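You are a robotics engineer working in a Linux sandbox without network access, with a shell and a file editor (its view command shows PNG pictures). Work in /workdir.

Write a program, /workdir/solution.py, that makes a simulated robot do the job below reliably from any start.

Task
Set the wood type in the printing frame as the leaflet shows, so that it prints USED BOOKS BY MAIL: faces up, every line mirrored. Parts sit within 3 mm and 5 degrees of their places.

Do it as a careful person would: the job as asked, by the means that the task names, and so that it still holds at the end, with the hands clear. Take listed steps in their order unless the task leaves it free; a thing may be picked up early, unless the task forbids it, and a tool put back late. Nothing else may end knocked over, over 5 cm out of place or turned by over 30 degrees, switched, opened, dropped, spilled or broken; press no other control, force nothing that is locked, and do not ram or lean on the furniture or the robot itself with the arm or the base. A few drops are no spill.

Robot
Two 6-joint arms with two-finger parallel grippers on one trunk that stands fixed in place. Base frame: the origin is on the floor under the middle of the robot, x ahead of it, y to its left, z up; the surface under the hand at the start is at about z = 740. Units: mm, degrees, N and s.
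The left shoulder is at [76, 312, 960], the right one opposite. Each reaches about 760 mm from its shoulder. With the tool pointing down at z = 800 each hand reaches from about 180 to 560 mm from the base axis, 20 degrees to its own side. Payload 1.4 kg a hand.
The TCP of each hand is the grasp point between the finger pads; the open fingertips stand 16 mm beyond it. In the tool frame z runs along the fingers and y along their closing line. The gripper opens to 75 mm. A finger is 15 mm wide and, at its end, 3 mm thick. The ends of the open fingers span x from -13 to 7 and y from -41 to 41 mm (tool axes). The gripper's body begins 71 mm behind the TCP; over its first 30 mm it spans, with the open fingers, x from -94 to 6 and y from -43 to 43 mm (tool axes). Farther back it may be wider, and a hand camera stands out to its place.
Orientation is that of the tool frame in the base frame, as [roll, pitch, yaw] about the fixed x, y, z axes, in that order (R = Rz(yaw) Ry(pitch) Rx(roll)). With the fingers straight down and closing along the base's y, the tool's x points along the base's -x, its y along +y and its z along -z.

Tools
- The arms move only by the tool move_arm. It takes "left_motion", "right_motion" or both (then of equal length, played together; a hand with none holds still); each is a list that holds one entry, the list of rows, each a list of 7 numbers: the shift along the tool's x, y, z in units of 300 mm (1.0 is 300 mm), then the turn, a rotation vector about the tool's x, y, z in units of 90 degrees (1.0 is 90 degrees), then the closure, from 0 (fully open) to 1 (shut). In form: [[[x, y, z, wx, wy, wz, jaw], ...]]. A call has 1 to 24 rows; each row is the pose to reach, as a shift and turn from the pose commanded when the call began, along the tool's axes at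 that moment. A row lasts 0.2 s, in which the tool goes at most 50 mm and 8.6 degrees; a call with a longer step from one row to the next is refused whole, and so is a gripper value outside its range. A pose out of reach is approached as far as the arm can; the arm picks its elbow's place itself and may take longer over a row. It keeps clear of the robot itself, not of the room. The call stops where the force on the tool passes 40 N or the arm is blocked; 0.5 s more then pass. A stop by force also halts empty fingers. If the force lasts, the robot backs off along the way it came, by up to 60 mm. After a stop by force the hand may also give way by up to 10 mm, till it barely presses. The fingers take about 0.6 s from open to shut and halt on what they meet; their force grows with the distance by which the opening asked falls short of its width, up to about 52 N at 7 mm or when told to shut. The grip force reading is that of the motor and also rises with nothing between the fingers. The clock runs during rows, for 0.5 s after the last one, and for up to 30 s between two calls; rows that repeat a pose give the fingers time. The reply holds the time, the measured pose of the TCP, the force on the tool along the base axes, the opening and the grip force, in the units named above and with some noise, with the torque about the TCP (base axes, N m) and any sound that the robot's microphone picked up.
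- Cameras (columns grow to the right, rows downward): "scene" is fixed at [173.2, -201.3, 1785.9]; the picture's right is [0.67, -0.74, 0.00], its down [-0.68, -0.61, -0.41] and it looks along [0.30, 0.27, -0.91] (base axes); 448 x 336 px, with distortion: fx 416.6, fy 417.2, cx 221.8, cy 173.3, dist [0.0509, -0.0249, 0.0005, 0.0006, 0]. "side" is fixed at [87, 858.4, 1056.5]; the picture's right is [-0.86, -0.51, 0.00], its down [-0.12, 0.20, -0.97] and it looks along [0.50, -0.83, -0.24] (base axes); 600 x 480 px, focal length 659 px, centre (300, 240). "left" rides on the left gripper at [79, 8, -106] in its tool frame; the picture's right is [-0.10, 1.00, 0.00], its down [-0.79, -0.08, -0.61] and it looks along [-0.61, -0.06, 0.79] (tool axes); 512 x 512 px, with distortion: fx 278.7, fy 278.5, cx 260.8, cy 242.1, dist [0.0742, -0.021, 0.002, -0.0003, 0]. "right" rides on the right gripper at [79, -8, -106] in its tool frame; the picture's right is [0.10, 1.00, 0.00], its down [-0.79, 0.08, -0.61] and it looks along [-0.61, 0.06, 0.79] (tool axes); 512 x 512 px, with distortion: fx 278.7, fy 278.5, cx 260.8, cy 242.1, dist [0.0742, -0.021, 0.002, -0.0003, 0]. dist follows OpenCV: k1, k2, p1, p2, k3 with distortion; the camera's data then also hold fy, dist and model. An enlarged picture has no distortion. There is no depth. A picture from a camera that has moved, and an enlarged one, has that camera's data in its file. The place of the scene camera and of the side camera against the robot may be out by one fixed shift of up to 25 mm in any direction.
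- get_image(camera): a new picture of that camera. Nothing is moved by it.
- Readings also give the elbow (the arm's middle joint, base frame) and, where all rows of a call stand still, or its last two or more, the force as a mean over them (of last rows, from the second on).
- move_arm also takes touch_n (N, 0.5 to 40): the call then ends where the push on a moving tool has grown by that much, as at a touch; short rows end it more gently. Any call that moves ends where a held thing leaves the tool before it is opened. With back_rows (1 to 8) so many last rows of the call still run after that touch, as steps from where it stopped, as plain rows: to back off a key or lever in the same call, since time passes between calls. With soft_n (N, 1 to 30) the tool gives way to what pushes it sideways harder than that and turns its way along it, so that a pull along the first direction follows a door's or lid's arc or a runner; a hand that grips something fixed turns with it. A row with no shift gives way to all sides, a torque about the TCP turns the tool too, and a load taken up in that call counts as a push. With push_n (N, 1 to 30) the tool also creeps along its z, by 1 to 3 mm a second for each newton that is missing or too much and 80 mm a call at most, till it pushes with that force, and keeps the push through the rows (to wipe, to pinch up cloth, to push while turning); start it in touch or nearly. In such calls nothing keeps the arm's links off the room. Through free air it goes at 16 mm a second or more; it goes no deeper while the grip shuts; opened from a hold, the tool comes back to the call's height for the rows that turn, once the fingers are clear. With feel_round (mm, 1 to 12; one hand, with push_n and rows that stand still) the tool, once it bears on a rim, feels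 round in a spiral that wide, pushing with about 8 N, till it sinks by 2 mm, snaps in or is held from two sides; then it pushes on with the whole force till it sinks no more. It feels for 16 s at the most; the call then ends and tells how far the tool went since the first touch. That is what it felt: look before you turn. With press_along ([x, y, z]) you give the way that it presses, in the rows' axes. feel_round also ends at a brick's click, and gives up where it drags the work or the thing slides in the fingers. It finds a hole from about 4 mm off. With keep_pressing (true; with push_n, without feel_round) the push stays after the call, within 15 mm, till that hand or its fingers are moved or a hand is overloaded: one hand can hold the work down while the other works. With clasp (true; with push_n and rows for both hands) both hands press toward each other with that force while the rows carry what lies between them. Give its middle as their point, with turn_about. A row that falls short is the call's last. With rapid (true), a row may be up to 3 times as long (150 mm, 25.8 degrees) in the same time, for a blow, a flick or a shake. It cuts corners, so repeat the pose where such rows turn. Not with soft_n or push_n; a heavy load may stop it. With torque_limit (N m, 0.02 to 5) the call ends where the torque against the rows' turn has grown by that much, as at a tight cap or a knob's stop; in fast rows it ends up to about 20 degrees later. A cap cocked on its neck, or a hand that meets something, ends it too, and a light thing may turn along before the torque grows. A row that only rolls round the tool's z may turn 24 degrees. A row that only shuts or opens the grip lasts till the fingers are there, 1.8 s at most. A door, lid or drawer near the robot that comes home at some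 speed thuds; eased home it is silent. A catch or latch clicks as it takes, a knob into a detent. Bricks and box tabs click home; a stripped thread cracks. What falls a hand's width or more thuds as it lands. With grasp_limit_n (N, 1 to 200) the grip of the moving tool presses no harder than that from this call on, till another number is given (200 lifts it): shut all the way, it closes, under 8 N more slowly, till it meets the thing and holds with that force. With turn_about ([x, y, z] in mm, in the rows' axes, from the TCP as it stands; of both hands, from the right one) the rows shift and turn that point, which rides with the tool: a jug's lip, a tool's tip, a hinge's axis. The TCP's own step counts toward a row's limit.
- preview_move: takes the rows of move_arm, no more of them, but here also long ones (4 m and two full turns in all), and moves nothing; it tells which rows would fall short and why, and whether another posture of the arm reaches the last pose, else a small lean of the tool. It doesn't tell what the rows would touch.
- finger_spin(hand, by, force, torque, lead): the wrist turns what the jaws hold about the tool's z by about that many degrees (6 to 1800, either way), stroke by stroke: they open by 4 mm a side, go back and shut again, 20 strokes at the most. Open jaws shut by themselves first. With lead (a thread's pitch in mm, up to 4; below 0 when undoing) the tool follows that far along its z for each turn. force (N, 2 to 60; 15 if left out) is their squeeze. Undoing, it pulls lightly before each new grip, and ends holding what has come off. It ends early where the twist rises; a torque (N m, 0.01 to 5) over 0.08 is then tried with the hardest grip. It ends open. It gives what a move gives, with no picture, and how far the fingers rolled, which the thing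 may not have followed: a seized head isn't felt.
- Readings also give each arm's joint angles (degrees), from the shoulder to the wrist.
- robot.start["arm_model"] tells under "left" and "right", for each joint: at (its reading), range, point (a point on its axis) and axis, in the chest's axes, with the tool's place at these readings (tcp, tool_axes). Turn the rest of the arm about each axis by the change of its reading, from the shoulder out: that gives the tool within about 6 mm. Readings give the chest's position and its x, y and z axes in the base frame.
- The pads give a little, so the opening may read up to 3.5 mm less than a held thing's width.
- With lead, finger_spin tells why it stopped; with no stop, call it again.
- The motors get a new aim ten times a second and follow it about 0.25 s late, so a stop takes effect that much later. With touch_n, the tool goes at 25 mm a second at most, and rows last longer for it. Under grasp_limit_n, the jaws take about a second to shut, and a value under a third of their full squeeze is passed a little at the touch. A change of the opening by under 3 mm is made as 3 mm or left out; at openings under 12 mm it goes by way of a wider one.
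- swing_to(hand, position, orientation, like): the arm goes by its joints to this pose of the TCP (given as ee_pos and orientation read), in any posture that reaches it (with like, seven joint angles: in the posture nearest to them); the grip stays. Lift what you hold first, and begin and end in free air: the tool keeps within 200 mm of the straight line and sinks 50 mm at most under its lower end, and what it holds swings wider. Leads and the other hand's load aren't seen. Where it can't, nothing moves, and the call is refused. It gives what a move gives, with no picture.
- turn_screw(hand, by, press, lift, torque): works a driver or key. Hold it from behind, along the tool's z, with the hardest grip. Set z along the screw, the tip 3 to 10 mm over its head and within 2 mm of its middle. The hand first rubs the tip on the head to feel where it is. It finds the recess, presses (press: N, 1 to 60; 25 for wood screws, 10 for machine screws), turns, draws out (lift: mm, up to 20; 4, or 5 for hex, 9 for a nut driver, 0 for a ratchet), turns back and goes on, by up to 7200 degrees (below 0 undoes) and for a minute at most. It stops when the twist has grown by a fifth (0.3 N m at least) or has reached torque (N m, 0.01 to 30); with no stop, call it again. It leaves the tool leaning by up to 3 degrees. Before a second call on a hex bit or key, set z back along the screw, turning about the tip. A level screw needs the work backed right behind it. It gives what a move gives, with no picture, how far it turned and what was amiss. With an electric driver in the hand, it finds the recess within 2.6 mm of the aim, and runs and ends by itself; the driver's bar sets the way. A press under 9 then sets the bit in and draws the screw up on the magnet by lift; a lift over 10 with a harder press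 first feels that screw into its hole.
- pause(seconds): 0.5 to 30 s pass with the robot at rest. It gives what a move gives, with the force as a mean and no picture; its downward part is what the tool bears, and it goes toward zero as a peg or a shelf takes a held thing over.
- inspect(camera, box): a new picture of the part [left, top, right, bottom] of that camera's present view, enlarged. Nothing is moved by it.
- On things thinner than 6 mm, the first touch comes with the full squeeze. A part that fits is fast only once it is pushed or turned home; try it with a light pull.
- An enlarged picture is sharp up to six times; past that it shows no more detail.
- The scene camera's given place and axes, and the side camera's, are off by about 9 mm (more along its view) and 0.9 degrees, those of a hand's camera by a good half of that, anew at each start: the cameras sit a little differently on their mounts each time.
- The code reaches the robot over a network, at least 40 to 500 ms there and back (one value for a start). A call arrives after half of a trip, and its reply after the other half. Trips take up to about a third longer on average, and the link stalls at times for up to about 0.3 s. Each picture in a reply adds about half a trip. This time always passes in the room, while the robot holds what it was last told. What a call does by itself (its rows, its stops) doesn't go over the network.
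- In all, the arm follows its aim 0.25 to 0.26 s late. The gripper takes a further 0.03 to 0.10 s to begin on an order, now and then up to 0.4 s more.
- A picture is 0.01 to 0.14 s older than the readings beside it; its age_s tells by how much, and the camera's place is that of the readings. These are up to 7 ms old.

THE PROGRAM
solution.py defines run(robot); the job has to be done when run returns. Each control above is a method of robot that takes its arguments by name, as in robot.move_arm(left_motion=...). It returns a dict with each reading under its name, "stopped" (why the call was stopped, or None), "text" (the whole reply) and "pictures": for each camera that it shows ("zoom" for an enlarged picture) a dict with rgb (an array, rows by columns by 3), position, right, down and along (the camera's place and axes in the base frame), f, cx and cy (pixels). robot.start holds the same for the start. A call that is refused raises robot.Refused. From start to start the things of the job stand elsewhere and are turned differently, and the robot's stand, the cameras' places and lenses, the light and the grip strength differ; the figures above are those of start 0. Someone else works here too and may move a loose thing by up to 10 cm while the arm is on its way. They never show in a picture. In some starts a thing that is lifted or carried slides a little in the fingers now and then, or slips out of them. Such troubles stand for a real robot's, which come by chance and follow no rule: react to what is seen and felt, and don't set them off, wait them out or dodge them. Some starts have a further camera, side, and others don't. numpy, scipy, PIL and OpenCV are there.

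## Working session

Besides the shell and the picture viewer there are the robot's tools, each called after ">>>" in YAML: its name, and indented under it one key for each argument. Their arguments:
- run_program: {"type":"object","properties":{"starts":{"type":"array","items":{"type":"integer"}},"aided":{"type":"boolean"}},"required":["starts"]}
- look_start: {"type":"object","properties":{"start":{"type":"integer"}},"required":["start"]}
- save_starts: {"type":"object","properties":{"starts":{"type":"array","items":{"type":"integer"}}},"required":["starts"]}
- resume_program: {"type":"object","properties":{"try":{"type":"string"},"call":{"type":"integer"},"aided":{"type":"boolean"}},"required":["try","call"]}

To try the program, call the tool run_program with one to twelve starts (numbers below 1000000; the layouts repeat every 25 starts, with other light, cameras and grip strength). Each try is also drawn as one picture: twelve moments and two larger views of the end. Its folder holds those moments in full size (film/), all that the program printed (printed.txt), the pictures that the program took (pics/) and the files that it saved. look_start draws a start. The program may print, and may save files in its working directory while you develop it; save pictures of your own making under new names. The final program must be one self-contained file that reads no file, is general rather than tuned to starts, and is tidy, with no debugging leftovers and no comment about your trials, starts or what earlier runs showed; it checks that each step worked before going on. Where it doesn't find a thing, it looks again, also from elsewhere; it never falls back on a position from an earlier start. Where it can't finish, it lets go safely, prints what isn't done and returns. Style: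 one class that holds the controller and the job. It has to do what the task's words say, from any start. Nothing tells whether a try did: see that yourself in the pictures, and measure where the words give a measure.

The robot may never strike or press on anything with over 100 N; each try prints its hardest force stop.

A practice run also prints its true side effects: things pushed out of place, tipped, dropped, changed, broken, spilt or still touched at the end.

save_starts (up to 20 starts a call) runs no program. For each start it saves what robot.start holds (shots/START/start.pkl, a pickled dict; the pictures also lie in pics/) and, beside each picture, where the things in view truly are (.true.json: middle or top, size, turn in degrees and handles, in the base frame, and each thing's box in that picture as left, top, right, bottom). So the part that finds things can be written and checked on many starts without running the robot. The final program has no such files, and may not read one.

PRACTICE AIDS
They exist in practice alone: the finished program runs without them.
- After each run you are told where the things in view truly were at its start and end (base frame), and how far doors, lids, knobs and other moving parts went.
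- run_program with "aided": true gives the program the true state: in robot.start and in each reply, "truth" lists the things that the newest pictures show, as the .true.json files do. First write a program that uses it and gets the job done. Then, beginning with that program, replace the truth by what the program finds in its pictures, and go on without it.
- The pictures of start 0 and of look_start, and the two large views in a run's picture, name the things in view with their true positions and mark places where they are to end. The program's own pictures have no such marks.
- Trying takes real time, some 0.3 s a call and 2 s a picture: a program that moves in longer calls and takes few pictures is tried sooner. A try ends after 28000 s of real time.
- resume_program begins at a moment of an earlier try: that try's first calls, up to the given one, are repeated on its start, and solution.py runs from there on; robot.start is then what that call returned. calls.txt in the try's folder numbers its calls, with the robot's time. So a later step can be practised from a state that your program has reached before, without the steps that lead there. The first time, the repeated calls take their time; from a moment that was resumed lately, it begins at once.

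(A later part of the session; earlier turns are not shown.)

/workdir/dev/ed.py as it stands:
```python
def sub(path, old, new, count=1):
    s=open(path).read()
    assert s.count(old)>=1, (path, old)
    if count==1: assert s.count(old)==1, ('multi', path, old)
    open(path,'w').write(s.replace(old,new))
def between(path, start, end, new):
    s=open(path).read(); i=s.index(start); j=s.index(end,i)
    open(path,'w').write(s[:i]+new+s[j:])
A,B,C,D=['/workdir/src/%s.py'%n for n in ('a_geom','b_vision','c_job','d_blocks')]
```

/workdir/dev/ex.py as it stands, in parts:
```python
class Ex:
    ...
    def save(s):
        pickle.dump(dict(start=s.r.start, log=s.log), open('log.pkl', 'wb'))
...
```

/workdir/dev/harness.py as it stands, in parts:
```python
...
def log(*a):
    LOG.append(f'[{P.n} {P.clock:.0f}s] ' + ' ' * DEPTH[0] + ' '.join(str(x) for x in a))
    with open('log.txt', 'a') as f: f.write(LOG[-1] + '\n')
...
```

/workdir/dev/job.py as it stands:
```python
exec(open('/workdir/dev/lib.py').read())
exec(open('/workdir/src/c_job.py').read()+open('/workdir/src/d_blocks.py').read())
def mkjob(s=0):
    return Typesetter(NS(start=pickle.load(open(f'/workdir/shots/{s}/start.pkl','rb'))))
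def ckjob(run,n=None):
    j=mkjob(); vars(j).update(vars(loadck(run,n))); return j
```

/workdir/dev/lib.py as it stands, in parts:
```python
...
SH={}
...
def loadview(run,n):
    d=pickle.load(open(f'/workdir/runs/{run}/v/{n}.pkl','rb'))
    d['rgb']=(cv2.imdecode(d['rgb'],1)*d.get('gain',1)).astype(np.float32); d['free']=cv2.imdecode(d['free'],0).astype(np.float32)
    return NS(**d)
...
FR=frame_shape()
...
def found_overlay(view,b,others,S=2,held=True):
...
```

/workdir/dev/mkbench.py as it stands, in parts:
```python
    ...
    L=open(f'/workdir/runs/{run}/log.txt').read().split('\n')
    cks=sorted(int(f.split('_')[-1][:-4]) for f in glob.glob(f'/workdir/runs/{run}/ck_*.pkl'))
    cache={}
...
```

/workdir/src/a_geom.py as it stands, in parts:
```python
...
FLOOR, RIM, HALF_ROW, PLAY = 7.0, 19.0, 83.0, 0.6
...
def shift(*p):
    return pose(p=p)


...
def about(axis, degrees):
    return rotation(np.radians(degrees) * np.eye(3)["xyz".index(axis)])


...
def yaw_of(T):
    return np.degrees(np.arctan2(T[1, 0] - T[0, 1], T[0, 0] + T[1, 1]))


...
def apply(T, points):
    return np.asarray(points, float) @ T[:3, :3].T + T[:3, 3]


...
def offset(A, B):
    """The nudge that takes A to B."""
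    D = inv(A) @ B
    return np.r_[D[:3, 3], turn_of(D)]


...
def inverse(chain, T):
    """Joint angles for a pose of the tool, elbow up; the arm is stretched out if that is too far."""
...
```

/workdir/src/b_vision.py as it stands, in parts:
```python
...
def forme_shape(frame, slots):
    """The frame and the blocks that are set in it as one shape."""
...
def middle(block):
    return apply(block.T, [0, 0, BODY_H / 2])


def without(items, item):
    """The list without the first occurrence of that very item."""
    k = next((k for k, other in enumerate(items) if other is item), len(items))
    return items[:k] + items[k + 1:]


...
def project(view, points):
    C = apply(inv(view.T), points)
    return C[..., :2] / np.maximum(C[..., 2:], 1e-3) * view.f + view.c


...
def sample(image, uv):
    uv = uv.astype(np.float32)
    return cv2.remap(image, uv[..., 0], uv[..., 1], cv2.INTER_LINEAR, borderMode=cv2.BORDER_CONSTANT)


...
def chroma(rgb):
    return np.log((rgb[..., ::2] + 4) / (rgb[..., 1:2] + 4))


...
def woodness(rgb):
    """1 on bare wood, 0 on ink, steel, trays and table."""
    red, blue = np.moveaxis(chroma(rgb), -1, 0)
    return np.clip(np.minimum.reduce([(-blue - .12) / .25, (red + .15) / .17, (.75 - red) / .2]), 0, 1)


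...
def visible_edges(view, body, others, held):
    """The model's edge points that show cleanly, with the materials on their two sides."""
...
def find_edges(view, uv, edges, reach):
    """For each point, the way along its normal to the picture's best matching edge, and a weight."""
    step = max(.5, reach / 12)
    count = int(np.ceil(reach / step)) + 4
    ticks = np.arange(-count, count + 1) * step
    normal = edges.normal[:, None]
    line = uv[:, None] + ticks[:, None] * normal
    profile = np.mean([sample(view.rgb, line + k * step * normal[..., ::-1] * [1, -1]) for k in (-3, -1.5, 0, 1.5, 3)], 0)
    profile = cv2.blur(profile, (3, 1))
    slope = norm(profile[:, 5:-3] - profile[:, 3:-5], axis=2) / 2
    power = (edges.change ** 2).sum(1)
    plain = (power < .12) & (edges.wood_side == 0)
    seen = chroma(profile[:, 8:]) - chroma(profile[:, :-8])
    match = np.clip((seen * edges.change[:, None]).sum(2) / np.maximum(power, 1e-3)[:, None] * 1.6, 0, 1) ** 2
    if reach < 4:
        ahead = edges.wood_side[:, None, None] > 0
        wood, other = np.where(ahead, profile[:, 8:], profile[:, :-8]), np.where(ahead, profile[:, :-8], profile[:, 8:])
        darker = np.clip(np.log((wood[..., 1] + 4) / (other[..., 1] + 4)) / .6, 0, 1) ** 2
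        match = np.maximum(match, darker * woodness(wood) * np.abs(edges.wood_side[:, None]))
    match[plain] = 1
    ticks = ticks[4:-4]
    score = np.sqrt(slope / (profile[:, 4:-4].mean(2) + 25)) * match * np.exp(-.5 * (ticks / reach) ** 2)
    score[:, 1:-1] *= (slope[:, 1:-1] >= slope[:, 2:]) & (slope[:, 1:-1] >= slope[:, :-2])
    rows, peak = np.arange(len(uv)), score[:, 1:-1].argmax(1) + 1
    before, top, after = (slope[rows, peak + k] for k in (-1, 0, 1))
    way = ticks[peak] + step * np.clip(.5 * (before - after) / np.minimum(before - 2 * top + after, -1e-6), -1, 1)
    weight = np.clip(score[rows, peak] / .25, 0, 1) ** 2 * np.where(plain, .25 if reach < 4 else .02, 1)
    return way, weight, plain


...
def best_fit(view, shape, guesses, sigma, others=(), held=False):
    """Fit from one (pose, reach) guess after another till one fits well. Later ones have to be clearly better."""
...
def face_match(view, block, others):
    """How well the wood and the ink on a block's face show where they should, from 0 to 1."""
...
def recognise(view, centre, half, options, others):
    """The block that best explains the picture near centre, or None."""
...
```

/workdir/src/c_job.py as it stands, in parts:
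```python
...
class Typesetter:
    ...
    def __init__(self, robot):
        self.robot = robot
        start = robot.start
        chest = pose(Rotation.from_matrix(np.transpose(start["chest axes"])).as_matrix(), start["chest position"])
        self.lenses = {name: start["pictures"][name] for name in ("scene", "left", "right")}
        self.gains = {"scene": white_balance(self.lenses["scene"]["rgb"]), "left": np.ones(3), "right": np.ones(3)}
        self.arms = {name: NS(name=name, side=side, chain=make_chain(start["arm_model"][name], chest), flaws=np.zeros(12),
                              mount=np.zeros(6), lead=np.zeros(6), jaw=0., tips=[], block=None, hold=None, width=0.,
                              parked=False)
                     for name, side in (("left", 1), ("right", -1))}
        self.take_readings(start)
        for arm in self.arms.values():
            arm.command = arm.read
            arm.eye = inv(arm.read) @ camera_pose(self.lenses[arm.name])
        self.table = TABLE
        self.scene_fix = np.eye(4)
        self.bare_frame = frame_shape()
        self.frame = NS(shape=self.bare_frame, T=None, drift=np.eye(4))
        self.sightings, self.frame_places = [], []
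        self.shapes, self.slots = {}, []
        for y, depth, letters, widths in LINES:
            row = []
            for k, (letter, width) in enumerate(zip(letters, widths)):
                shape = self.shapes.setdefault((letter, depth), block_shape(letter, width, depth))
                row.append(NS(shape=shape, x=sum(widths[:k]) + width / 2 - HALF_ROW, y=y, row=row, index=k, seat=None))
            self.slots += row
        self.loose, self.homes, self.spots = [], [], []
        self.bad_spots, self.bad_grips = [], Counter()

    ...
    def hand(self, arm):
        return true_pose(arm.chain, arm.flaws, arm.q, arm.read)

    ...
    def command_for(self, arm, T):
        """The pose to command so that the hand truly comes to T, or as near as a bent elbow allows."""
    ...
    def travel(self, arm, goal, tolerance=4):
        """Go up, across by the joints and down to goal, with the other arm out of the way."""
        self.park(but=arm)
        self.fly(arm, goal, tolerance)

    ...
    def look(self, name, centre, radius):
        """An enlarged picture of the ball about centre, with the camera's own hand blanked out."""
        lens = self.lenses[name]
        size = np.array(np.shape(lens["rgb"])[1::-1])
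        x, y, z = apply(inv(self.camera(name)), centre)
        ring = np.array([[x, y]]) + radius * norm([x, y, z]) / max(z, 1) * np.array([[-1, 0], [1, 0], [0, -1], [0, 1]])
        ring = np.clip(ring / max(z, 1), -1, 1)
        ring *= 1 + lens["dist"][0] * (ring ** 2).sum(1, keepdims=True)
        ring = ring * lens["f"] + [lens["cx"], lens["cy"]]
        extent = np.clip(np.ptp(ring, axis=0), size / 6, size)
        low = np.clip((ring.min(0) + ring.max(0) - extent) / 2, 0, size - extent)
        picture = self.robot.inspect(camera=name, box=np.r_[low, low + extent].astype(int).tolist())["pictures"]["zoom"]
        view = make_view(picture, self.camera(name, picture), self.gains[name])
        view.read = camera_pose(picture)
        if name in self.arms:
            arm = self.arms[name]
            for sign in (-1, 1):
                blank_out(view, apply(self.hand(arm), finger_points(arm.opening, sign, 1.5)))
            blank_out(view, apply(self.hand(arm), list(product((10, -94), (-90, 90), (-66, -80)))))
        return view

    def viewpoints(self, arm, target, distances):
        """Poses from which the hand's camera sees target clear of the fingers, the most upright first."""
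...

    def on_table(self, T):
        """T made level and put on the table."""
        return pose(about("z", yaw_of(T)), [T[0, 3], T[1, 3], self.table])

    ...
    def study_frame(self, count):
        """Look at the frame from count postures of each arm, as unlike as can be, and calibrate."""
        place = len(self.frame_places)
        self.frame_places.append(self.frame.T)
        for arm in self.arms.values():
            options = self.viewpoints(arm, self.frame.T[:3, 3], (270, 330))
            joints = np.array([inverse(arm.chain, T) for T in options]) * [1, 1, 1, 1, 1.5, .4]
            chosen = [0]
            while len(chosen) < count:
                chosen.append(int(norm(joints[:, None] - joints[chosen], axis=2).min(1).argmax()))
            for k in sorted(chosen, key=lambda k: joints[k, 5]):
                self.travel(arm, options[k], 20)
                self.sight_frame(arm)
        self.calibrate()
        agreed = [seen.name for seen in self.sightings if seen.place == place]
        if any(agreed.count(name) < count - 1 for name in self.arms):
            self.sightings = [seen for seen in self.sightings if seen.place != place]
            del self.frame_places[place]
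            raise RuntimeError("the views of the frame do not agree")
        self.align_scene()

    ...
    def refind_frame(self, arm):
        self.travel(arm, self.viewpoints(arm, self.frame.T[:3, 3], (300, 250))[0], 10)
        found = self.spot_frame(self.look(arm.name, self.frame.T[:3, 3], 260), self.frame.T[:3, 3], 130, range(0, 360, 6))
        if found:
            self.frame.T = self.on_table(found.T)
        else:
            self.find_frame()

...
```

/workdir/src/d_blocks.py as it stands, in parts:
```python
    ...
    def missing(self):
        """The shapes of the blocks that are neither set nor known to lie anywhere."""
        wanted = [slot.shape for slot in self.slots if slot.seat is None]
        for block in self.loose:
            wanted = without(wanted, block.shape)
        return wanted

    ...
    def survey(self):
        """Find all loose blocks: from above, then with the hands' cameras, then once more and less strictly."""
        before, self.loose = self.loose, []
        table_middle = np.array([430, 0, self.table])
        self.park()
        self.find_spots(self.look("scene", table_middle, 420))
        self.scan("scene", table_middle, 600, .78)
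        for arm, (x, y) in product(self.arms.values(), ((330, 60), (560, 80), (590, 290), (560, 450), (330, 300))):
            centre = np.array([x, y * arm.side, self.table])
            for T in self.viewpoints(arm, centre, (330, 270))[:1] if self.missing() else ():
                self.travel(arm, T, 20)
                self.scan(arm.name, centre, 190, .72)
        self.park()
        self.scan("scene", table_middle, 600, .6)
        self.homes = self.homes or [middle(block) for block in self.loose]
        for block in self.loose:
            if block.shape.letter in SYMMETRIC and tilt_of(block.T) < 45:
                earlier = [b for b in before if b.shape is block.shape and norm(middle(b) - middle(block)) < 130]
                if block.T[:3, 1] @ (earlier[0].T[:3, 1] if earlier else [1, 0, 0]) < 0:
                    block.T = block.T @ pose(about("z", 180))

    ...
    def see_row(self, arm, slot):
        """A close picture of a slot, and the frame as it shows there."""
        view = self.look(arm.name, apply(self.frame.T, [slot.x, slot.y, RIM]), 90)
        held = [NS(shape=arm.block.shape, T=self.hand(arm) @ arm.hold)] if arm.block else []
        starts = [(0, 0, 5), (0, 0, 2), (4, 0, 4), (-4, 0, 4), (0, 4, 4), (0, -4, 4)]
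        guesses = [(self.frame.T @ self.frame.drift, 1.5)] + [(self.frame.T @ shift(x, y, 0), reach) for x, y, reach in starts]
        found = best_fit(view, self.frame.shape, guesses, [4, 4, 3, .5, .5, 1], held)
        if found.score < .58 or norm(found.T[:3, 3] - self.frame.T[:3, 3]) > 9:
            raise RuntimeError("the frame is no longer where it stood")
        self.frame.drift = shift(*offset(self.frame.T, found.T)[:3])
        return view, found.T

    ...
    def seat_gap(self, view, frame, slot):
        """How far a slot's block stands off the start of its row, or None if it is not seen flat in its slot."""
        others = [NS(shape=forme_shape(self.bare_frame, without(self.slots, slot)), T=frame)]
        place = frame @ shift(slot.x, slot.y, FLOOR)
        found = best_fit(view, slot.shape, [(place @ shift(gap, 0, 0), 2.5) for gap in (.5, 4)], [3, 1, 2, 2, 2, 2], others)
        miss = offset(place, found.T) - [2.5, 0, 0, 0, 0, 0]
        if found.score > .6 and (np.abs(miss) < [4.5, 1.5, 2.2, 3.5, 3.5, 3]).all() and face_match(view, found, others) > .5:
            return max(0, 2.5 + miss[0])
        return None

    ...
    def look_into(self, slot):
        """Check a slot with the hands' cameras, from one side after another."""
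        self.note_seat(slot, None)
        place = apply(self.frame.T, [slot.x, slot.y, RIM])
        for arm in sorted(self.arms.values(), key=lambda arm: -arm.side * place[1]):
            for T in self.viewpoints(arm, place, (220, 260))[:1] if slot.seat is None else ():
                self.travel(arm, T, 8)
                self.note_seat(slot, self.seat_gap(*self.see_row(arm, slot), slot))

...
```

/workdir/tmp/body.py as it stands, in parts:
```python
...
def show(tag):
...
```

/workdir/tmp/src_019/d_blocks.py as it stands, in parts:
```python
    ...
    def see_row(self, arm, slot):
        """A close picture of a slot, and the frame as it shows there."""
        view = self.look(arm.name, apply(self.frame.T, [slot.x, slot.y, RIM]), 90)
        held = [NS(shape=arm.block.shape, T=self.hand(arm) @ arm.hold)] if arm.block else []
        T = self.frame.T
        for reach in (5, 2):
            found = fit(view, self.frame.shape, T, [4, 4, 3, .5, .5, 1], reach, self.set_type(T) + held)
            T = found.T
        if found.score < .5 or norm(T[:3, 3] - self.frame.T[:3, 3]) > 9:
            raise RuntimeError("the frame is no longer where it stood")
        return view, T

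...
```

View /workdir/tmp/show.png

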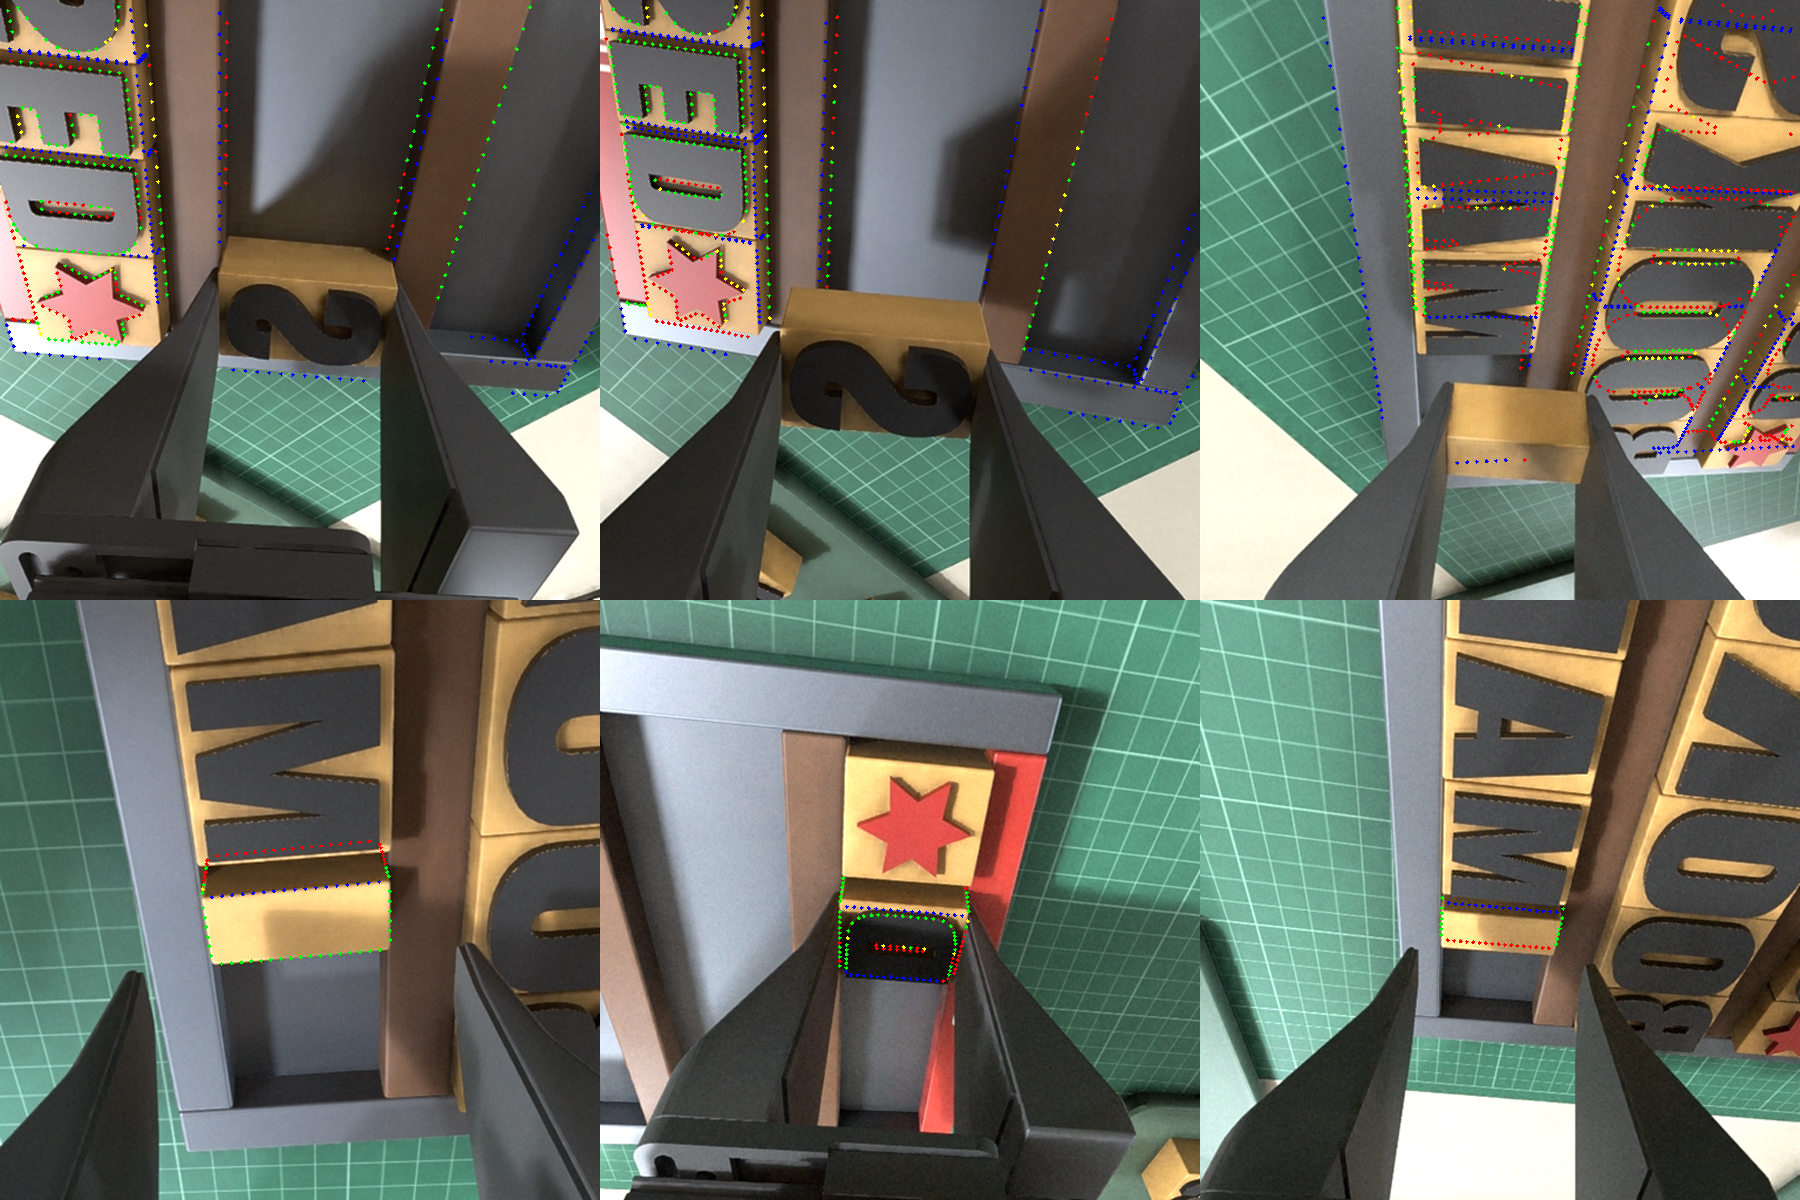

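```bash
cd /workdir && grep -n "^\[68[0-9] \|^\[69[0-9] \|^\[67[5-9] " runs/020_start0/log.txt | grep -v drive | cut -c1-170 | head -40; grep -h " seat " runs/020_start[0-3]/log.txt | grep -v "None" | awk '{print $4,$5,$6,$7,$8,$9,$10,$11,$12,$13,$14,$15,$16}' | head -24 | cut -c1-100
```

```text
1400:[676 1137s]     look right [393.7 -27.2 759. ] 90 f 431
1401:[676 1137s]    row [-2.3 -0.2 -1.8  0.3  0.  -0.2] 0.75 7
1402:[676 1137s]    hold [ -0.9   0.2 -25.2  -0.5  11.8  -0.8] score 0.89 10
1403:[676 1137s]   held [ 3.2 -0.6  4.9  1.   9.1  0.3]
1405:[677 1141s]   release right 4.50
1406:[678 1143s]    grip right (np.float64(45.0),) 45.4 0.1
1408:[680 1144s]    look right [393.7 -27.2 759. ] 90 f 472
1409:[680 1144s]   row [-1.8  0.2 -0.6  0.2  0.   0.1] 0.74 7
1410:[680 1144s]   seat slot(blank,22,-59) None [ 3.6  0.1  1.   0.1 -0.1  0.3] 0.42 face 0.87
1411:[680 1144s]   !! insert RuntimeError('the blank block is not seen to sit in its slot')
1412:[680 1144s]  !! advance RuntimeError('the blank block is not seen to sit in its slot')
1413:[680 1144s] CK take_stock
1414:[680 1144s] take_stock
1415:[680 1144s]  free_hands
1416:[681 1147s]   grip right (51.4,) 51.5 0.1
1418:[682 1148s]  find_frame
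1420:[684 1152s]   look scene [430.   0. 740.] 300 f 587
1421:[684 1152s]   spot_frame view [430.   0. 740.] 240 range(0, 360, 6)
1422:[684 1152s]    -> {T=<[368.1  31.  737.3] y3.2 t1.0> score=0.91}
1423:[685 1152s]   look scene [368.1  31.  737.3] 150 f 1163
1424:[685 1152s]   spot_frame view [368.1  31.  737.3] 15 [3.16]
1425:[685 1152s]    -> {T=<[367.3  29.8 741.1] y3.1 t0.2> score=0.95}
1426:[685 1152s]  CK proofread
1427:[685 1152s]  proofread
1428:[686 1152s]   look scene [368.   30.1 740. ] 145 f 1203
1429:[686 1152s]   spot_frame view [368.   30.1 740. ] 15 [3.17]
1430:[686 1152s]    -> {T=<[367.4  29.8 740.8] y3.1 t0.3> score=0.95}
1431:[686 1152s]   seat slot(star,-67,59) 0.68 [ 0.7  0.1  0.3  0.7  0.1 -0. ] 0.92 face 0.87
1432:[686 1152s]   seat slot(D,-38,59) 0.75 [ 0.8  0.3  0.2 -0.5  0.1 -0.1] 0.99 face 0.85
1433:[686 1152s]   seat slot(E,-14,59) 0.85 [ 0.8 -0.  -0.1  0.2 -0.   0.1] 1.0 face 0.8
1434:[686 1152s]   seat slot(S,9,59) 0.77 [ 0.8  0.   0.   0.1  0.3 -0. ] 0.98 face 0.82
1435:[686 1152s]   seat slot(U,35,59) 0.65 [ 0.7  0.2  0.1  0.   0.4 -0.1] 1.0 face 0.85
1436:[686 1152s]   seat slot(star,65,59) 1.66 [ 1.7 -0.1  0.3  0.3 -0.6  0. ] 0.99 face 0.87
1437:[686 1152s]   seat slot(large S,-68,0) 0.71 [ 0.7  0.1  0.3  0.3  0.1 -0.3] 1.0 face 0.86
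1438:[686 1152s]   seat slot(large K,-38,0) 0.77 [ 0.8  0.1  0.2 -0.2 -0.2  0. ] 0.97 face 0.89
1439:[686 1152s]   seat slot(large O,-4,0) 0.79 [ 0.8 -0.2 -0.   0.5 -0.1  0. ] 1.0 face 0.89
1440:[686 1152s]   seat slot(large O,32,0) 0.74 [-34.2  -0.2  -0.    0.5  -0.1   0. ] 1.0 face 0.86
1441:[686 1152s]   seat slot(large B,65,0) 1.26 [1.3 0.4 0.4 0.1 0.1 0. ] 1.0 face 0.8
1442:[686 1152s]   seat slot(L,-72,-59) 0.81 [ 0.8  0.1  0.1  0.  -0.3  0. ] 0.99 face 0.85
1443:[686 1152s]   seat slot(I,-54,-59) 0.75 [ 0.7  0.1 -0.  -0.1  0.   0.1] 0.99 face 0.89
slot(star,-67,59) 1.91 [ 1.9 -0.1 0.9 0. 0.3 -0.2] 0.9 face 0.88 
slot(D,-38,59) 1.60 [ 1.6 0.3 0.5 -0.2 0.8 -0. ] 0.97 face 0.87
slot(E,-14,59) 2.97 [ 3. -0.6 0.1 0. -0.2 0.5] 0.78 face 0.67 
slot(S,9,59) 2.19 [ 2.2 -0.3 0.6 -0.2 0.1 -0. ] 0.93 face 0.84
slot(U,35,59) 3.96 [ 4. -0.1 0.8 0.4 0.1 0.4] 0.77 face 0.87 
slot(star,65,59) 1.50 [ 1.5 -0.3 0.4 -0. 1.1 -0.1] 0.9 face 0.8 
slot(large S,-68,0) 1.13 [ 1.1 0.1 0.6 0.1 -0.1 -1.3] 0.92 face 0.88
slot(large K,-38,0) 1.40 [ 1.4 0.1 0.5 0.1 0.6 -0.1] 1.0 face 0.88
slot(large O,-4,0) 1.02 [ 1. -0.3 0.7 0.2 0.5 0.1] 0.99 face 0.91
slot(star,-67,59) 1.18 [ 1.2 0.1 0.2 0.8 0.3 -0. ] 0.94 face 0.88
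slot(D,-38,59) 1.23 [ 1.2 0.3 0.2 -0.4 0.2 -0.2] 0.99 face 0.85 
slot(E,-14,59) 1.28 [ 1.3 -0. -0.1 0.2 -0. -0. ] 1.0 face 0.79
slot(S,9,59) 1.19 [ 1.2 -0. -0. 0.2 0.3 -0.1] 0.96 face 0.81 
slot(U,35,59) 0.94 [ 0.9 0.1 0.1 0.1 0.5 -0.2] 1.0 face 0.82 
slot(star,65,59) 1.87 [ 1.9 -0.1 0.2 0.5 -0.5 -0.1] 0.97 face 0.86 
slot(large S,-68,0) 1.14 [ 1.1 0.1 0.2 0.2 0.2 -0.5] 0.99 face 0.85
slot(large K,-38,0) 1.02 [ 1. 0.2 0.1 -0.2 -0.1 -0.1] 0.98 face 0.89
slot(large O,-4,0) 1.41 [ 1.4 -0.2 0. 0.3 -0.6 -0.1] 0.99 face 0.87
slot(large O,32,0) 0.60 [ 0.6 0.2 0.8 -0.2 0.4 0.1] 0.99 face 0.91
slot(large B,65,0) 0.59 [ 0.6 0.2 0.6 -0. 0.5 -0.2] 1.0 face 0.92
slot(L,-72,-59) 1.08 [ 1.5 -0.7 1.5 1. -0.4 0.2] 0.71 face 0.97 
slot(I,-54,-59) 2.19 [ 2.2 -0. 0.4 -0.1 0.3 0.1] 0.92 face 0.65 
slot(A,-34,-59) 0.86 [ 0.9 -0.1 0.3 0.2 -0.1 0.4] 0.96 face 0.84 
slot(M,-2,-59) 1.87 [ 1.9 0.3 1.8 -0.1 -0.3 0.1] 0.84 face 0.87 
```

```bash
cd /workdir && cat > tmp/v1.py <<'EOF'
import os
KC=float(os.environ.get('KC',0)); DK=float(os.environ.get('DK',4)); WD=float(os.environ.get('WD',0))
def find_edges(view, uv, edges, reach):
    step = max(.5, reach / 12)
    count = int(np.ceil(reach / step)) + 4
    ticks = np.arange(-count, count + 1) * step
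    normal = edges.normal[:, None]
    line = uv[:, None] + ticks[:, None] * normal
    profile = np.mean([sample(view.rgb, line + k * step * normal[..., ::-1] * [1, -1]) for k in (-3, -1.5, 0, 1.5, 3)], 0)
    profile = cv2.blur(profile, (3, 1))
    colour = chroma(profile)
    slope = norm(profile[:, 5:-3] - profile[:, 3:-5], axis=2) / 2
    hue = norm(colour[:, 5:-3] - colour[:, 3:-5], axis=2) / 2
    slope = slope + KC*hue*(profile[:, 4:-4].mean(2).mean(1,keepdims=True) + 25)
    power = (edges.change ** 2).sum(1)
    plain = (power < .12) & (edges.wood_side == 0)
    seen = colour[:, 8:] - colour[:, :-8]
    match = np.clip((seen * edges.change[:, None]).sum(2) / np.maximum(power, 1e-3)[:, None] * 1.6, 0, 1) ** 2
    if reach < DK:
        ahead = edges.wood_side[:, None, None] > 0
        wood, other = np.where(ahead, profile[:, 8:], profile[:, :-8]), np.where(ahead, profile[:, :-8], profile[:, 8:])
        darker = np.clip(np.log((wood[..., 1] + 4) / (other[..., 1] + 4)) / .6, 0, 1) ** 2
        match = np.maximum(match, darker * woodness(wood) * np.abs(edges.wood_side[:, None]))
    if WD:
        w=woodness(profile); match=np.maximum(match,np.clip((w[:,8:]-w[:,:-8])*edges.wood_side[:,None]*WD,0,1)**2)
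    match[plain] = 1
    ticks = ticks[4:-4]
    score = np.sqrt(slope / (profile[:, 4:-4].mean(2) + 25)) * match * np.exp(-.5 * (ticks / reach) ** 2)
    score[:, 1:-1] *= (slope[:, 1:-1] >= slope[:, 2:]) & (slope[:, 1:-1] >= slope[:, :-2])
    rows, peak = np.arange(len(uv)), score[:, 1:-1].argmax(1) + 1
    before, top, after = (slope[rows, peak + k] for k in (-1, 0, 1))
    way = ticks[peak] + step * np.clip(.5 * (before - after) / np.minimum(before - 2 * top + after, -1e-6), -1, 1)
    weight = np.clip(score[rows, peak] / .25, 0, 1) ** 2 * np.where(plain, .25 if reach < 4 else .02, 1)
    return way, weight, plain
EOF
for o in "KC=1" "DK=100" "WD=1.3"; do echo $o; env $o python3 dev/bench.py tmp/v1.py; done
```

```text
KC=1
sight 177 score p0/5/25/50 [0.57 0.89 0.95 0.98] conv 0.976 moved>.6 3 wrong p50/95 [0.42 0.68] worst ['0:694', '2:592', '2:610', '2:594', '2:636']
row 129 score p0/5/25/50 [0.32 0.63 0.76 0.83] conv 0.991 moved>.6 0 wrong p50/95 [0.43 0.63] worst ['3:728', '2:325', '1:385', '2:404', '2:365']
held 98 score p0/5/25/50 [0.66 0.78 0.87 0.93] conv 0.916 moved>.6 8 wrong p50/95 [0.44 0.58] worst ['0:165', '0:214', '0:244', '0:633', '0:143']
seat 75 score p0/5/25/50 [0.76 0.82 0.93 0.96] conv 0.907 moved>.6 10 wrong p50/95 [0.47 0.72] worst ['0:248', '0:290', '3:704', '0:637', '0:147']
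137 s
DK=100
sight 177 score p0/5/25/50 [0.55 0.82 0.95 0.98] conv 0.997 moved>.6 5 wrong p50/95 [0.42 0.71] worst ['0:694', '2:560', '1:521', '2:576', '1:491']
row 129 score p0/5/25/50 [0.32 0.62 0.76 0.82] conv 0.969 moved>.6 6 wrong p50/95 [0.43 0.61] worst ['3:728', '2:406', '2:404', '2:365', '2:325']
held 98 score p0/5/25/50 [0.67 0.8  0.88 0.93] conv 0.98 moved>.6 2 wrong p50/95 [0.44 0.6 ] worst ['0:165', '0:143', '0:214', '0:244', '0:136']
seat 75 score p0/5/25/50 [0.79 0.89 0.95 0.98] conv 0.963 moved>.6 10 wrong p50/95 [0.5  0.76] worst ['3:775', '1:657', '3:851', '0:514', '0:147']
138 s
WD=1.3
sight 177 score p0/5/25/50 [0.68 0.93 0.97 0.98] conv 0.976 moved>.6 4 wrong p50/95 [0.43 0.72] worst ['0:694', '2:610', '2:592', '2:594', '3:780']
row 129 score p0/5/25/50 [0.32 0.61 0.76 0.83] conv 0.989 moved>.6 4 wrong p50/95 [0.43 0.61] worst ['3:728', '2:406', '2:404', '2:365', '2:325']
held 98 score p0/5/25/50 [0.7  0.82 0.91 0.95] conv 0.912 moved>.6 8 wrong p50/95 [0.43 0.59] worst ['0:244', '0:165', '0:633', '0:627', '0:338']
seat 75 score p0/5/25/50 [0.75 0.86 0.93 0.97] conv 0.907 moved>.6 8 wrong p50/95 [0.48 0.76] worst ['3:775', '0:192', '3:704', '3:400', '0:637']
127 s
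```

```bash
cd /workdir && for o in "DK=100 WD=1.3" "DK=100 WD=1.3 KC=.7" "DK=100 KC=1"; do echo $o; env $o python3 dev/bench.py tmp/v1.py; done
```

```text
DK=100 WD=1.3
sight 177 score p0/5/25/50 [0.59 0.94 0.96 0.98] conv 0.995 moved>.6 5 wrong p50/95 [0.43 0.71] worst ['0:694', '3:780', '1:290', '0:447', '3:269']
row 129 score p0/5/25/50 [0.32 0.62 0.76 0.83] conv 0.977 moved>.6 6 wrong p50/95 [0.43 0.61] worst ['3:728', '2:406', '2:404', '2:365', '2:367']
held 98 score p0/5/25/50 [0.77 0.87 0.91 0.95] conv 0.984 moved>.6 2 wrong p50/95 [0.46 0.61] worst ['0:165', '0:143', '0:214', '0:136', '3:723']
seat 75 score p0/5/25/50 [0.77 0.89 0.95 0.98] conv 0.963 moved>.6 10 wrong p50/95 [0.5  0.77] worst ['3:775', '1:657', '3:851', '0:514', '0:147']
134 s
DK=100 WD=1.3 KC=.7
sight 177 score p0/5/25/50 [0.59 0.92 0.96 0.99] conv 0.993 moved>.6 5 wrong p50/95 [0.42 0.7 ] worst ['0:694', '2:636', '3:780', '0:130', '0:274']
row 129 score p0/5/25/50 [0.32 0.63 0.77 0.83] conv 0.977 moved>.6 2 wrong p50/95 [0.43 0.62] worst ['3:728', '2:325', '1:385', '2:365', '0:342']
held 98 score p0/5/25/50 [0.77 0.88 0.92 0.95] conv 0.971 moved>.6 3 wrong p50/95 [0.46 0.6 ] worst ['0:165', '0:214', '0:188', '0:764', '0:143']
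seat 75 score p0/5/25/50 [0.81 0.87 0.95 0.97] conv 0.96 moved>.6 10 wrong p50/95 [0.5  0.78] worst ['0:290', '3:775', '0:147', '1:657', '3:851']
117 s
DK=100 KC=1
sight 177 score p0/5/25/50 [0.57 0.89 0.95 0.98] conv 0.986 moved>.6 5 wrong p50/95 [0.42 0.68] worst ['0:694', '2:636', '2:560', '2:576', '0:117']
row 129 score p0/5/25/50 [0.32 0.63 0.77 0.83] conv 0.974 moved>.6 2 wrong p50/95 [0.43 0.63] worst ['3:728', '2:325', '2:404', '1:385', '2:365']
held 98 score p0/5/25/50 [0.66 0.81 0.89 0.94] conv 0.971 moved>.6 3 wrong p50/95 [0.45 0.59] worst ['0:165', '0:214', '0:143', '0:244', '0:188']
seat 75 score p0/5/25/50 [0.79 0.87 0.94 0.97] conv 0.955 moved>.6 10 wrong p50/95 [0.5  0.78] worst ['0:290', '0:147', '3:775', '1:657', '3:851']
114 s
```

```bash
cd /workdir && cat > dev/t34.py <<'EOF'
import os; os.environ['OMP_NUM_THREADS']=os.environ['OPENBLAS_NUM_THREADS']='1'
exec(open('/workdir/dev/job.py').read())
import re
cv2.setNumThreads(1)
from multiprocessing import Pool
# replay the first survey's identifications: margin of the right answer over the best wrong one
def one(run):
    L=open(f'/workdir/runs/{run}/log.txt').read().split('\n')
    i=next(i for i,l in enumerate(L) if 'CK survey' in l); n0=int(re.match(r'\[(\d+)',L[i])[1])
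    i1=next(i for i,l in enumerate(L) if 'CK advance' in l); n1=int(re.match(r'\[(\d+)',L[i1])[1])
    j=ckjob(run,n1); known=j.loose; out=[]
    for n in range(n0+1,n1+1):
        if not os.path.exists(f'/workdir/runs/{run}/v/{n}.pkl'): continue
        v=loadview(run,n); v.free[:]=1
        if v.f<1400: continue
        for b in known:
            uv=project(v,apply(b.T,b.shape.corners))
            if uv.min()<5 or (uv>np.array(v.free.shape[::-1])-5).any(): continue
            p=np.r_[middle(b)[:2],j.table+2]
            right=[(SH[b.shape.letter,b.shape.depth],about('z',y)) for y in range(0,360,9)]
            wrong=[(s,about('z',y)) for k,s in SH.items() if k!=(b.shape.letter,b.shape.depth) for y in range(0,360,9)]
            r=recognise(v,p,20,right,[j.frame]); w=recognise(v,p,20,wrong,[j.frame])
            out.append((b.shape.name,r.score if r else 0,w.score if w else 0,r.rank if r else 0,w.rank if w else 0,w.shape.name if w else '',abs(yaw_of(inv(b.T)@r.T))if r else 0))
    return out
if __name__=='__main__':
    R=sum(Pool(2).map(one,[f'020_start{s}' for s in range(4)]),[])
    A=np.array([r[1:5] for r in R]); print(len(R),'right',np.percentile(A[:,0],[0,5,50]),'wrong',np.percentile(A[:,1],[50,95,100]),'margin',np.percentile(A[:,2]-A[:,3],[0,5,50]))
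    print([(r[0],r[5],round(r[2],2)) for r in sorted(R,key=lambda r:-r[2])[:8]]); print([r[0] for r in R if r[6]>20])
EOF
python3 dev/t34.py
python3 - <<'EOF'
exec(open('dev/ed.py').read())
between(B,"    if reach < 4:\n        ahead = edges.wood_side","    match[plain] = 1","""    wood, light, side = woodness(profile), np.log(profile[..., 1] + 4), edges.wood_side[:, None]
    brighter = (light[:, 8:] - light[:, :-8]) * side / .6
    match = np.maximum.reduce([np.clip(match, 0, 1) ** 2, np.clip((wood[:, 8:] - wood[:, :-8]) * side * 1.3, 0, 1) ** 2,
                               np.clip(brighter, 0, 1) ** 2 * np.where(side > 0, wood[:, 8:], wood[:, :-8])])
""")
sub(B,"match = np.clip((seen * edges.change[:, None]).sum(2) / np.maximum(power, 1e-3)[:, None] * 1.6, 0, 1) ** 2","match = (seen * edges.change[:, None]).sum(2) / np.maximum(power, 1e-3)[:, None] * 1.6")
EOF
python3 dev/t34.py; python3 dev/bench.py
```

```text
128 right [0.88 0.93 0.99] wrong [0.65 0.91 0.94] margin [0.15 0.17 0.45]
[('E', 'L', np.float64(0.94)), ('E', 'L', np.float64(0.94)), ('E', 'L', np.float64(0.93)), ('E', 'L', np.float64(0.93)), ('E', 'L', np.float64(0.92)), ('E', 'L', np.float64(0.91)), ('E', 'L', np.float64(0.91)), ('E', 'L', np.float64(0.91))]
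['large O', 'blank', 'blank', 'star', 'I', 'star', 'blank', 'I', 'star', 'large O', 'blank', 'blank', 'large O', 'star', 'I', 'blank', 'I', 'star', 'star', 'blank', 'blank', 'star', 'blank', 'star', 'I', 'star', 'I', 'blank', 'star', 'blank', 'star', 'blank', 'star', 'I', 'I', 'star', 'star']
128 right [0.88 0.94 0.99] wrong [0.66 0.91 0.94] margin [0.15 0.17 0.45]
[('E', 'L', np.float64(0.94)), ('E', 'L', np.float64(0.94)), ('E', 'L', np.float64(0.93)), ('E', 'L', np.float64(0.93)), ('E', 'L', np.float64(0.92)), ('E', 'L', np.float64(0.91)), ('E', 'L', np.float64(0.91)), ('E', 'L', np.float64(0.91))]
['large O', 'blank', 'blank', 'star', 'I', 'star', 'blank', 'I', 'star', 'large O', 'blank', 'blank', 'large O', 'star', 'I', 'blank', 'I', 'star', 'star', 'blank', 'blank', 'star', 'blank', 'star', 'I', 'star', 'I', 'blank', 'star', 'blank', 'star', 'blank', 'star', 'I', 'I', 'star', 'star']
sight 177 score p0/5/25/50 [0.59 0.94 0.96 0.98] conv 0.995 moved>.6 5 wrong p50/95 [0.43 0.71] worst ['0:694', '3:780', '1:290', '0:447', '3:269']
row 129 score p0/5/25/50 [0.32 0.62 0.76 0.83] conv 0.977 moved>.6 6 wrong p50/95 [0.43 0.61] worst ['3:728', '2:406', '2:404', '2:365', '2:367']
held 98 score p0/5/25/50 [0.77 0.87 0.91 0.95] conv 0.984 moved>.6 2 wrong p50/95 [0.46 0.61] worst ['0:165', '0:143', '0:214', '0:136', '3:723']
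seat 75 score p0/5/25/50 [0.77 0.89 0.95 0.98] conv 0.963 moved>.6 10 wrong p50/95 [0.5  0.77] worst ['3:775', '1:657', '3:851', '0:514', '0:147']
107 s
```

```bash
cd /workdir && python3 - <<'EOF'
exec(open('dev/ed.py').read())
sub(D,"if found.score < .58 or","if found.score < .5 or")
sub(D,"for gap in (.5, 4)]","for gap in (.5, 4, 7.5)]")
sub(D,"offset(place, found.T) - [2.5, 0, 0, 0, 0, 0]","offset(place, found.T) - [3.5, 0, 0, 0, 0, 0]")
sub(D,"[4.5, 1.5, 2.2, 3.5, 3.5, 3]","[5.5, 1.5, 2.2, 3.5, 3.5, 3]")
sub(D,"return max(0, 2.5 + miss[0])","return max(0, 3.5 + miss[0])")
sub(C,"""                arm.command = arm.read
                raise""","""                arm.command = self.command_for(arm, self.hand(arm))
                raise""")
sub(C,'''    def on_table(self, T):''','''    def face(self, arm, target, distances):
        """Bring the hand's camera to look at target. False if it cannot be reached."""
        options = self.viewpoints(arm, target, distances)
        if options:
            self.travel(arm, options[0], 10)
        return bool(options)

    def on_table(self, T):''')
sub(C,'''            if name in self.arms:
                self.travel(self.arms[name], self.viewpoints(self.arms[name], middle, (380, 320))[0])
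''','''            if name in self.arms:
                self.face(self.arms[name], middle, (380, 320))
''')
sub(C,"self.travel(arm, self.viewpoints(arm, self.frame.T[:3, 3], (300, 250))[0], 10)","self.face(arm, self.frame.T[:3, 3], (300, 250))")
sub(D,'''            for T in self.viewpoints(arm, centre, (330, 270))[:1] if self.missing() else ():
                self.travel(arm, T, 20)
''','''            if self.missing() and self.face(arm, centre, (330, 270)):
''')
sub(D,'''            for T in self.viewpoints(arm, place, (220, 260))[:1] if slot.seat is None else ():
                self.travel(arm, T, 8)
''','''            if slot.seat is None and self.face(arm, place, (220, 260)):
''')
sub(C,'''            joints = np.array([inverse(arm.chain, T) for T in options])''','''            if not options:
                continue
            joints = np.array([inverse(arm.chain, T) for T in options])''')
EOF
ls runs/020_start0 | grep -v ck_; cat runs/020_start0/printed.txt
```

```text
calls.txt
film
film.png
log.txt
pics
printed.txt
solution.py
v
Taking stock again: the large O block is no longer where it lay.
Taking stock again: the blank block is not seen to sit in its slot.
The type is set.
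set 18 real 795 s; calls 775 ; mishaps 5
```

View /workdir/runs/020_start0/dbg_scene.png

```text
The path /workdir/runs/020_start0/dbg_scene.png does not exist. Please provide a valid path.
```

View /workdir/runs/020_start0/film.png

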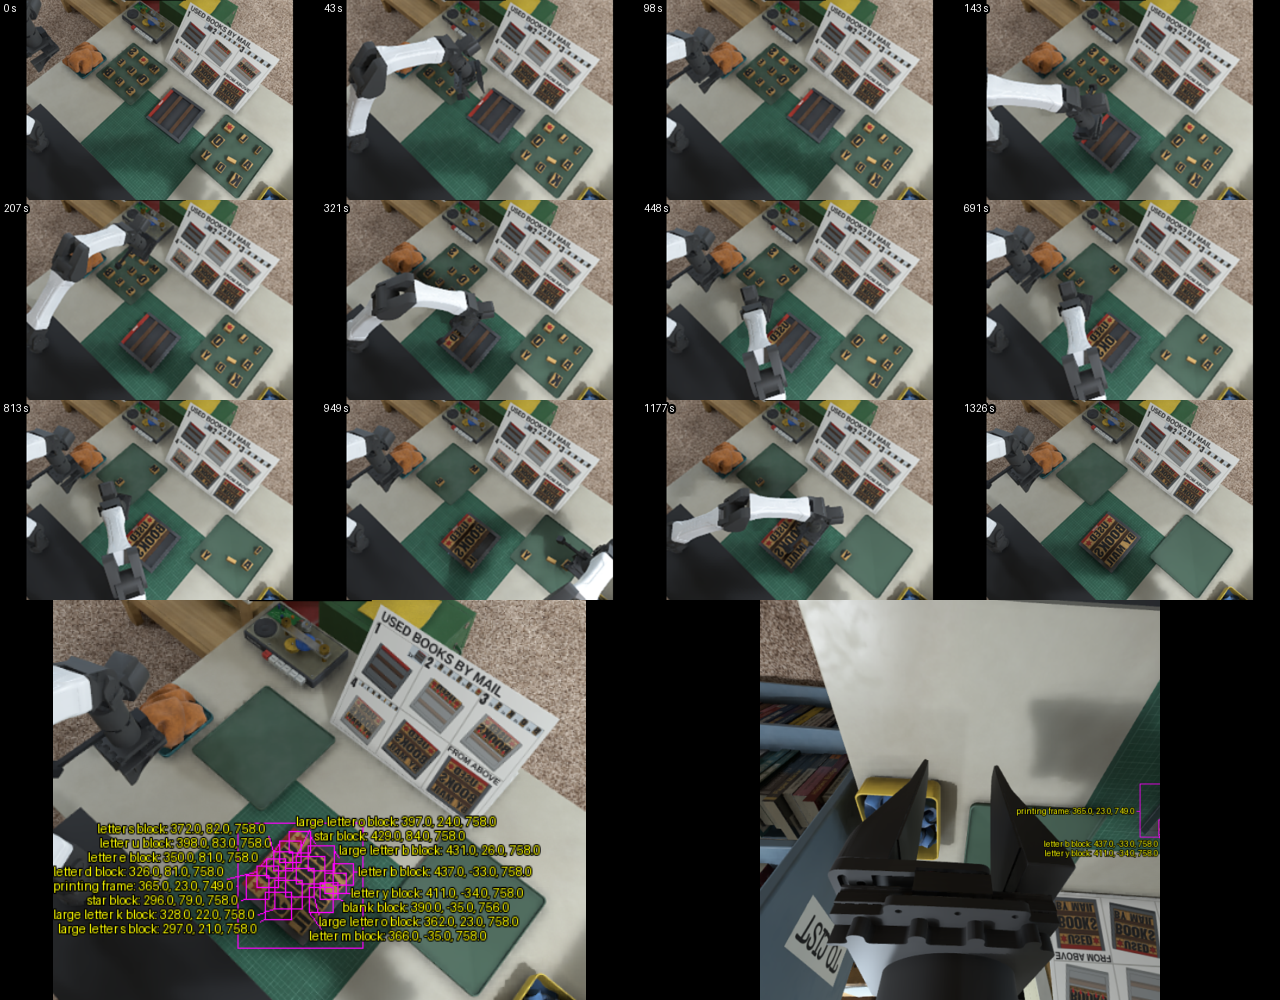

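```bash
cd /workdir && cat > dev/t35.py <<'EOF'
exec(open('/workdir/dev/job.py').read())
import re
from PIL import Image
ims=[]
for run in sys.argv[1:]:
    L=open(f'/workdir/runs/{run}/log.txt').read().split('\n')
    cks=sorted(int(f.split('_')[-1][:-4]) for f in glob.glob(f'/workdir/runs/{run}/ck_*.pkl'))
    for n in sorted({int(re.match(r'\[(\d+)',l)[1]) for l in L if 'seat slot(blank' in l}):
        v=loadview(run,n); j=ckjob(run,max(c for c in cks if c<n))
        for s in j.slots: s.shape=SH[s.shape.letter,s.shape.depth]
        slot=j.slots[15]; F=max((f for f in v.fits if f[0] is None),key=lambda f:f[4])[3]
        if slot.seat is None and j.slots[14].seat is None: continue
        others=[NS(shape=forme_shape(FR,without(j.slots,slot)),T=F)]; place=F@shift(slot.x,slot.y,FLOOR)
        b=best_fit(v,slot.shape,[(place@shift(g,0,0),2.5) for g in (.5,4,7.5)],[3,1,2,2,2,2],others)
        e=visible_edges(v,b,others,False)
        print(run,n,v.name,[s.seat is not None for s in j.slots[14:]],round(b.score,2),offset(place,b.T),round(face_match(v,b,others),2),len(e.points),(e.wood_side!=0).sum(),j.seat_gap(v,F,slot))
        c=project(v,apply(b.T,[0,0,15])); r=int(35*v.f/norm(b.T[:3,3]-v.T[:3,3])); S=300/(2*r)
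        im=found_overlay(v,b,others,S,False) if len(e.points) else cv2.resize(v.rgb.astype(np.uint8),None,fx=S,fy=S)
        x,y=(c*S).astype(int); im=np.pad(im,((150,150),(150,150),(0,0)))[y:y+300,x:x+300].copy()
        cv2.putText(im,f'{run[-1]}:{n}',(5,20),0,.7,(255,0,255),2); ims.append(im)
while len(ims)%5: ims.append(ims[0]*0)
Image.fromarray(np.vstack([np.hstack(ims[i:i+5]) for i in range(0,len(ims),5)])).save('/workdir/tmp/show.png')
EOF
python3 dev/t35.py 020_start0 020_start1 020_start2 020_start3
```

```text
020_start0 680 right [True, False, False, False] 1.0 [ 6.14 -0.01  1.48 -0.26 -0.02  0.66] 0.99 52 35 6.140083479647444
020_start0 686 scene [True, False, False, False] 0.79 [ 7.81  0.05  0.07 -0.35 -0.39  0.43] 0.98 59 42 7.806237335547678
020_start0 722 left [True, False, False, False] 0.97 [ 1.5  -0.34  1.47  0.3  -0.14 -0.26] 0.98 47 30 1.4999085977268578
020_start0 775 scene [True, True, True, True] 1.0 [ 0.2  -0.17 -0.16  0.23 -0.01 -0.08] 0.99 26 8 0.20350879467787308
020_start1 657 left [True, False, False, False] 0.86 [ 1.39 -0.05 -0.57 -0.21 -0.14  0.87] 0.92 72 47 1.390498642391492
020_start1 713 scene [True, True, True, True] 0.25 [ 4.57  0.07 -0.08 -0.08  0.12  0.01] 0.99 37 27 None
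020_start1 715 left [True, True, True, True] 1.0 [ 0.84  0.01  0.26 -0.24 -0.25  0.02] 1.0 29 12 0.8388978088331953
020_start2 756 right [True, False, False, False] 1.0 [ 3.5  -0.16  1.07 -0.11 -0.32  0.3 ] 1.0 49 32 3.500697880035119
020_start2 812 scene [True, True, True, True] 0.75 [ 4.13  0.01 -0.01 -0.01  0.03  0.08] 0.99 22 6 4.129496553917164
020_start3 746 scene [True, False, False, False] 0.0 [ 0.5  0.   0.  -0.  -0.   0. ] 0.07 16 6 None
020_start3 775 left [True, False, False, False] 0.72 [ 0.62  0.15  0.04  0.21  0.02 -0.01] 0.85 64 47 0.6249713291753665
020_start3 849 scene [True, True, True, True] 0.24 [ 4.14 -0.23  0.31  0.18  0.01  0.01] 0.97 44 29 None
020_start3 851 left [True, True, True, True] 0.75 [ 0.35 -0.32  0.41  0.32 -0.04  0.01] 0.99 28 6 0.3515993367462613
```

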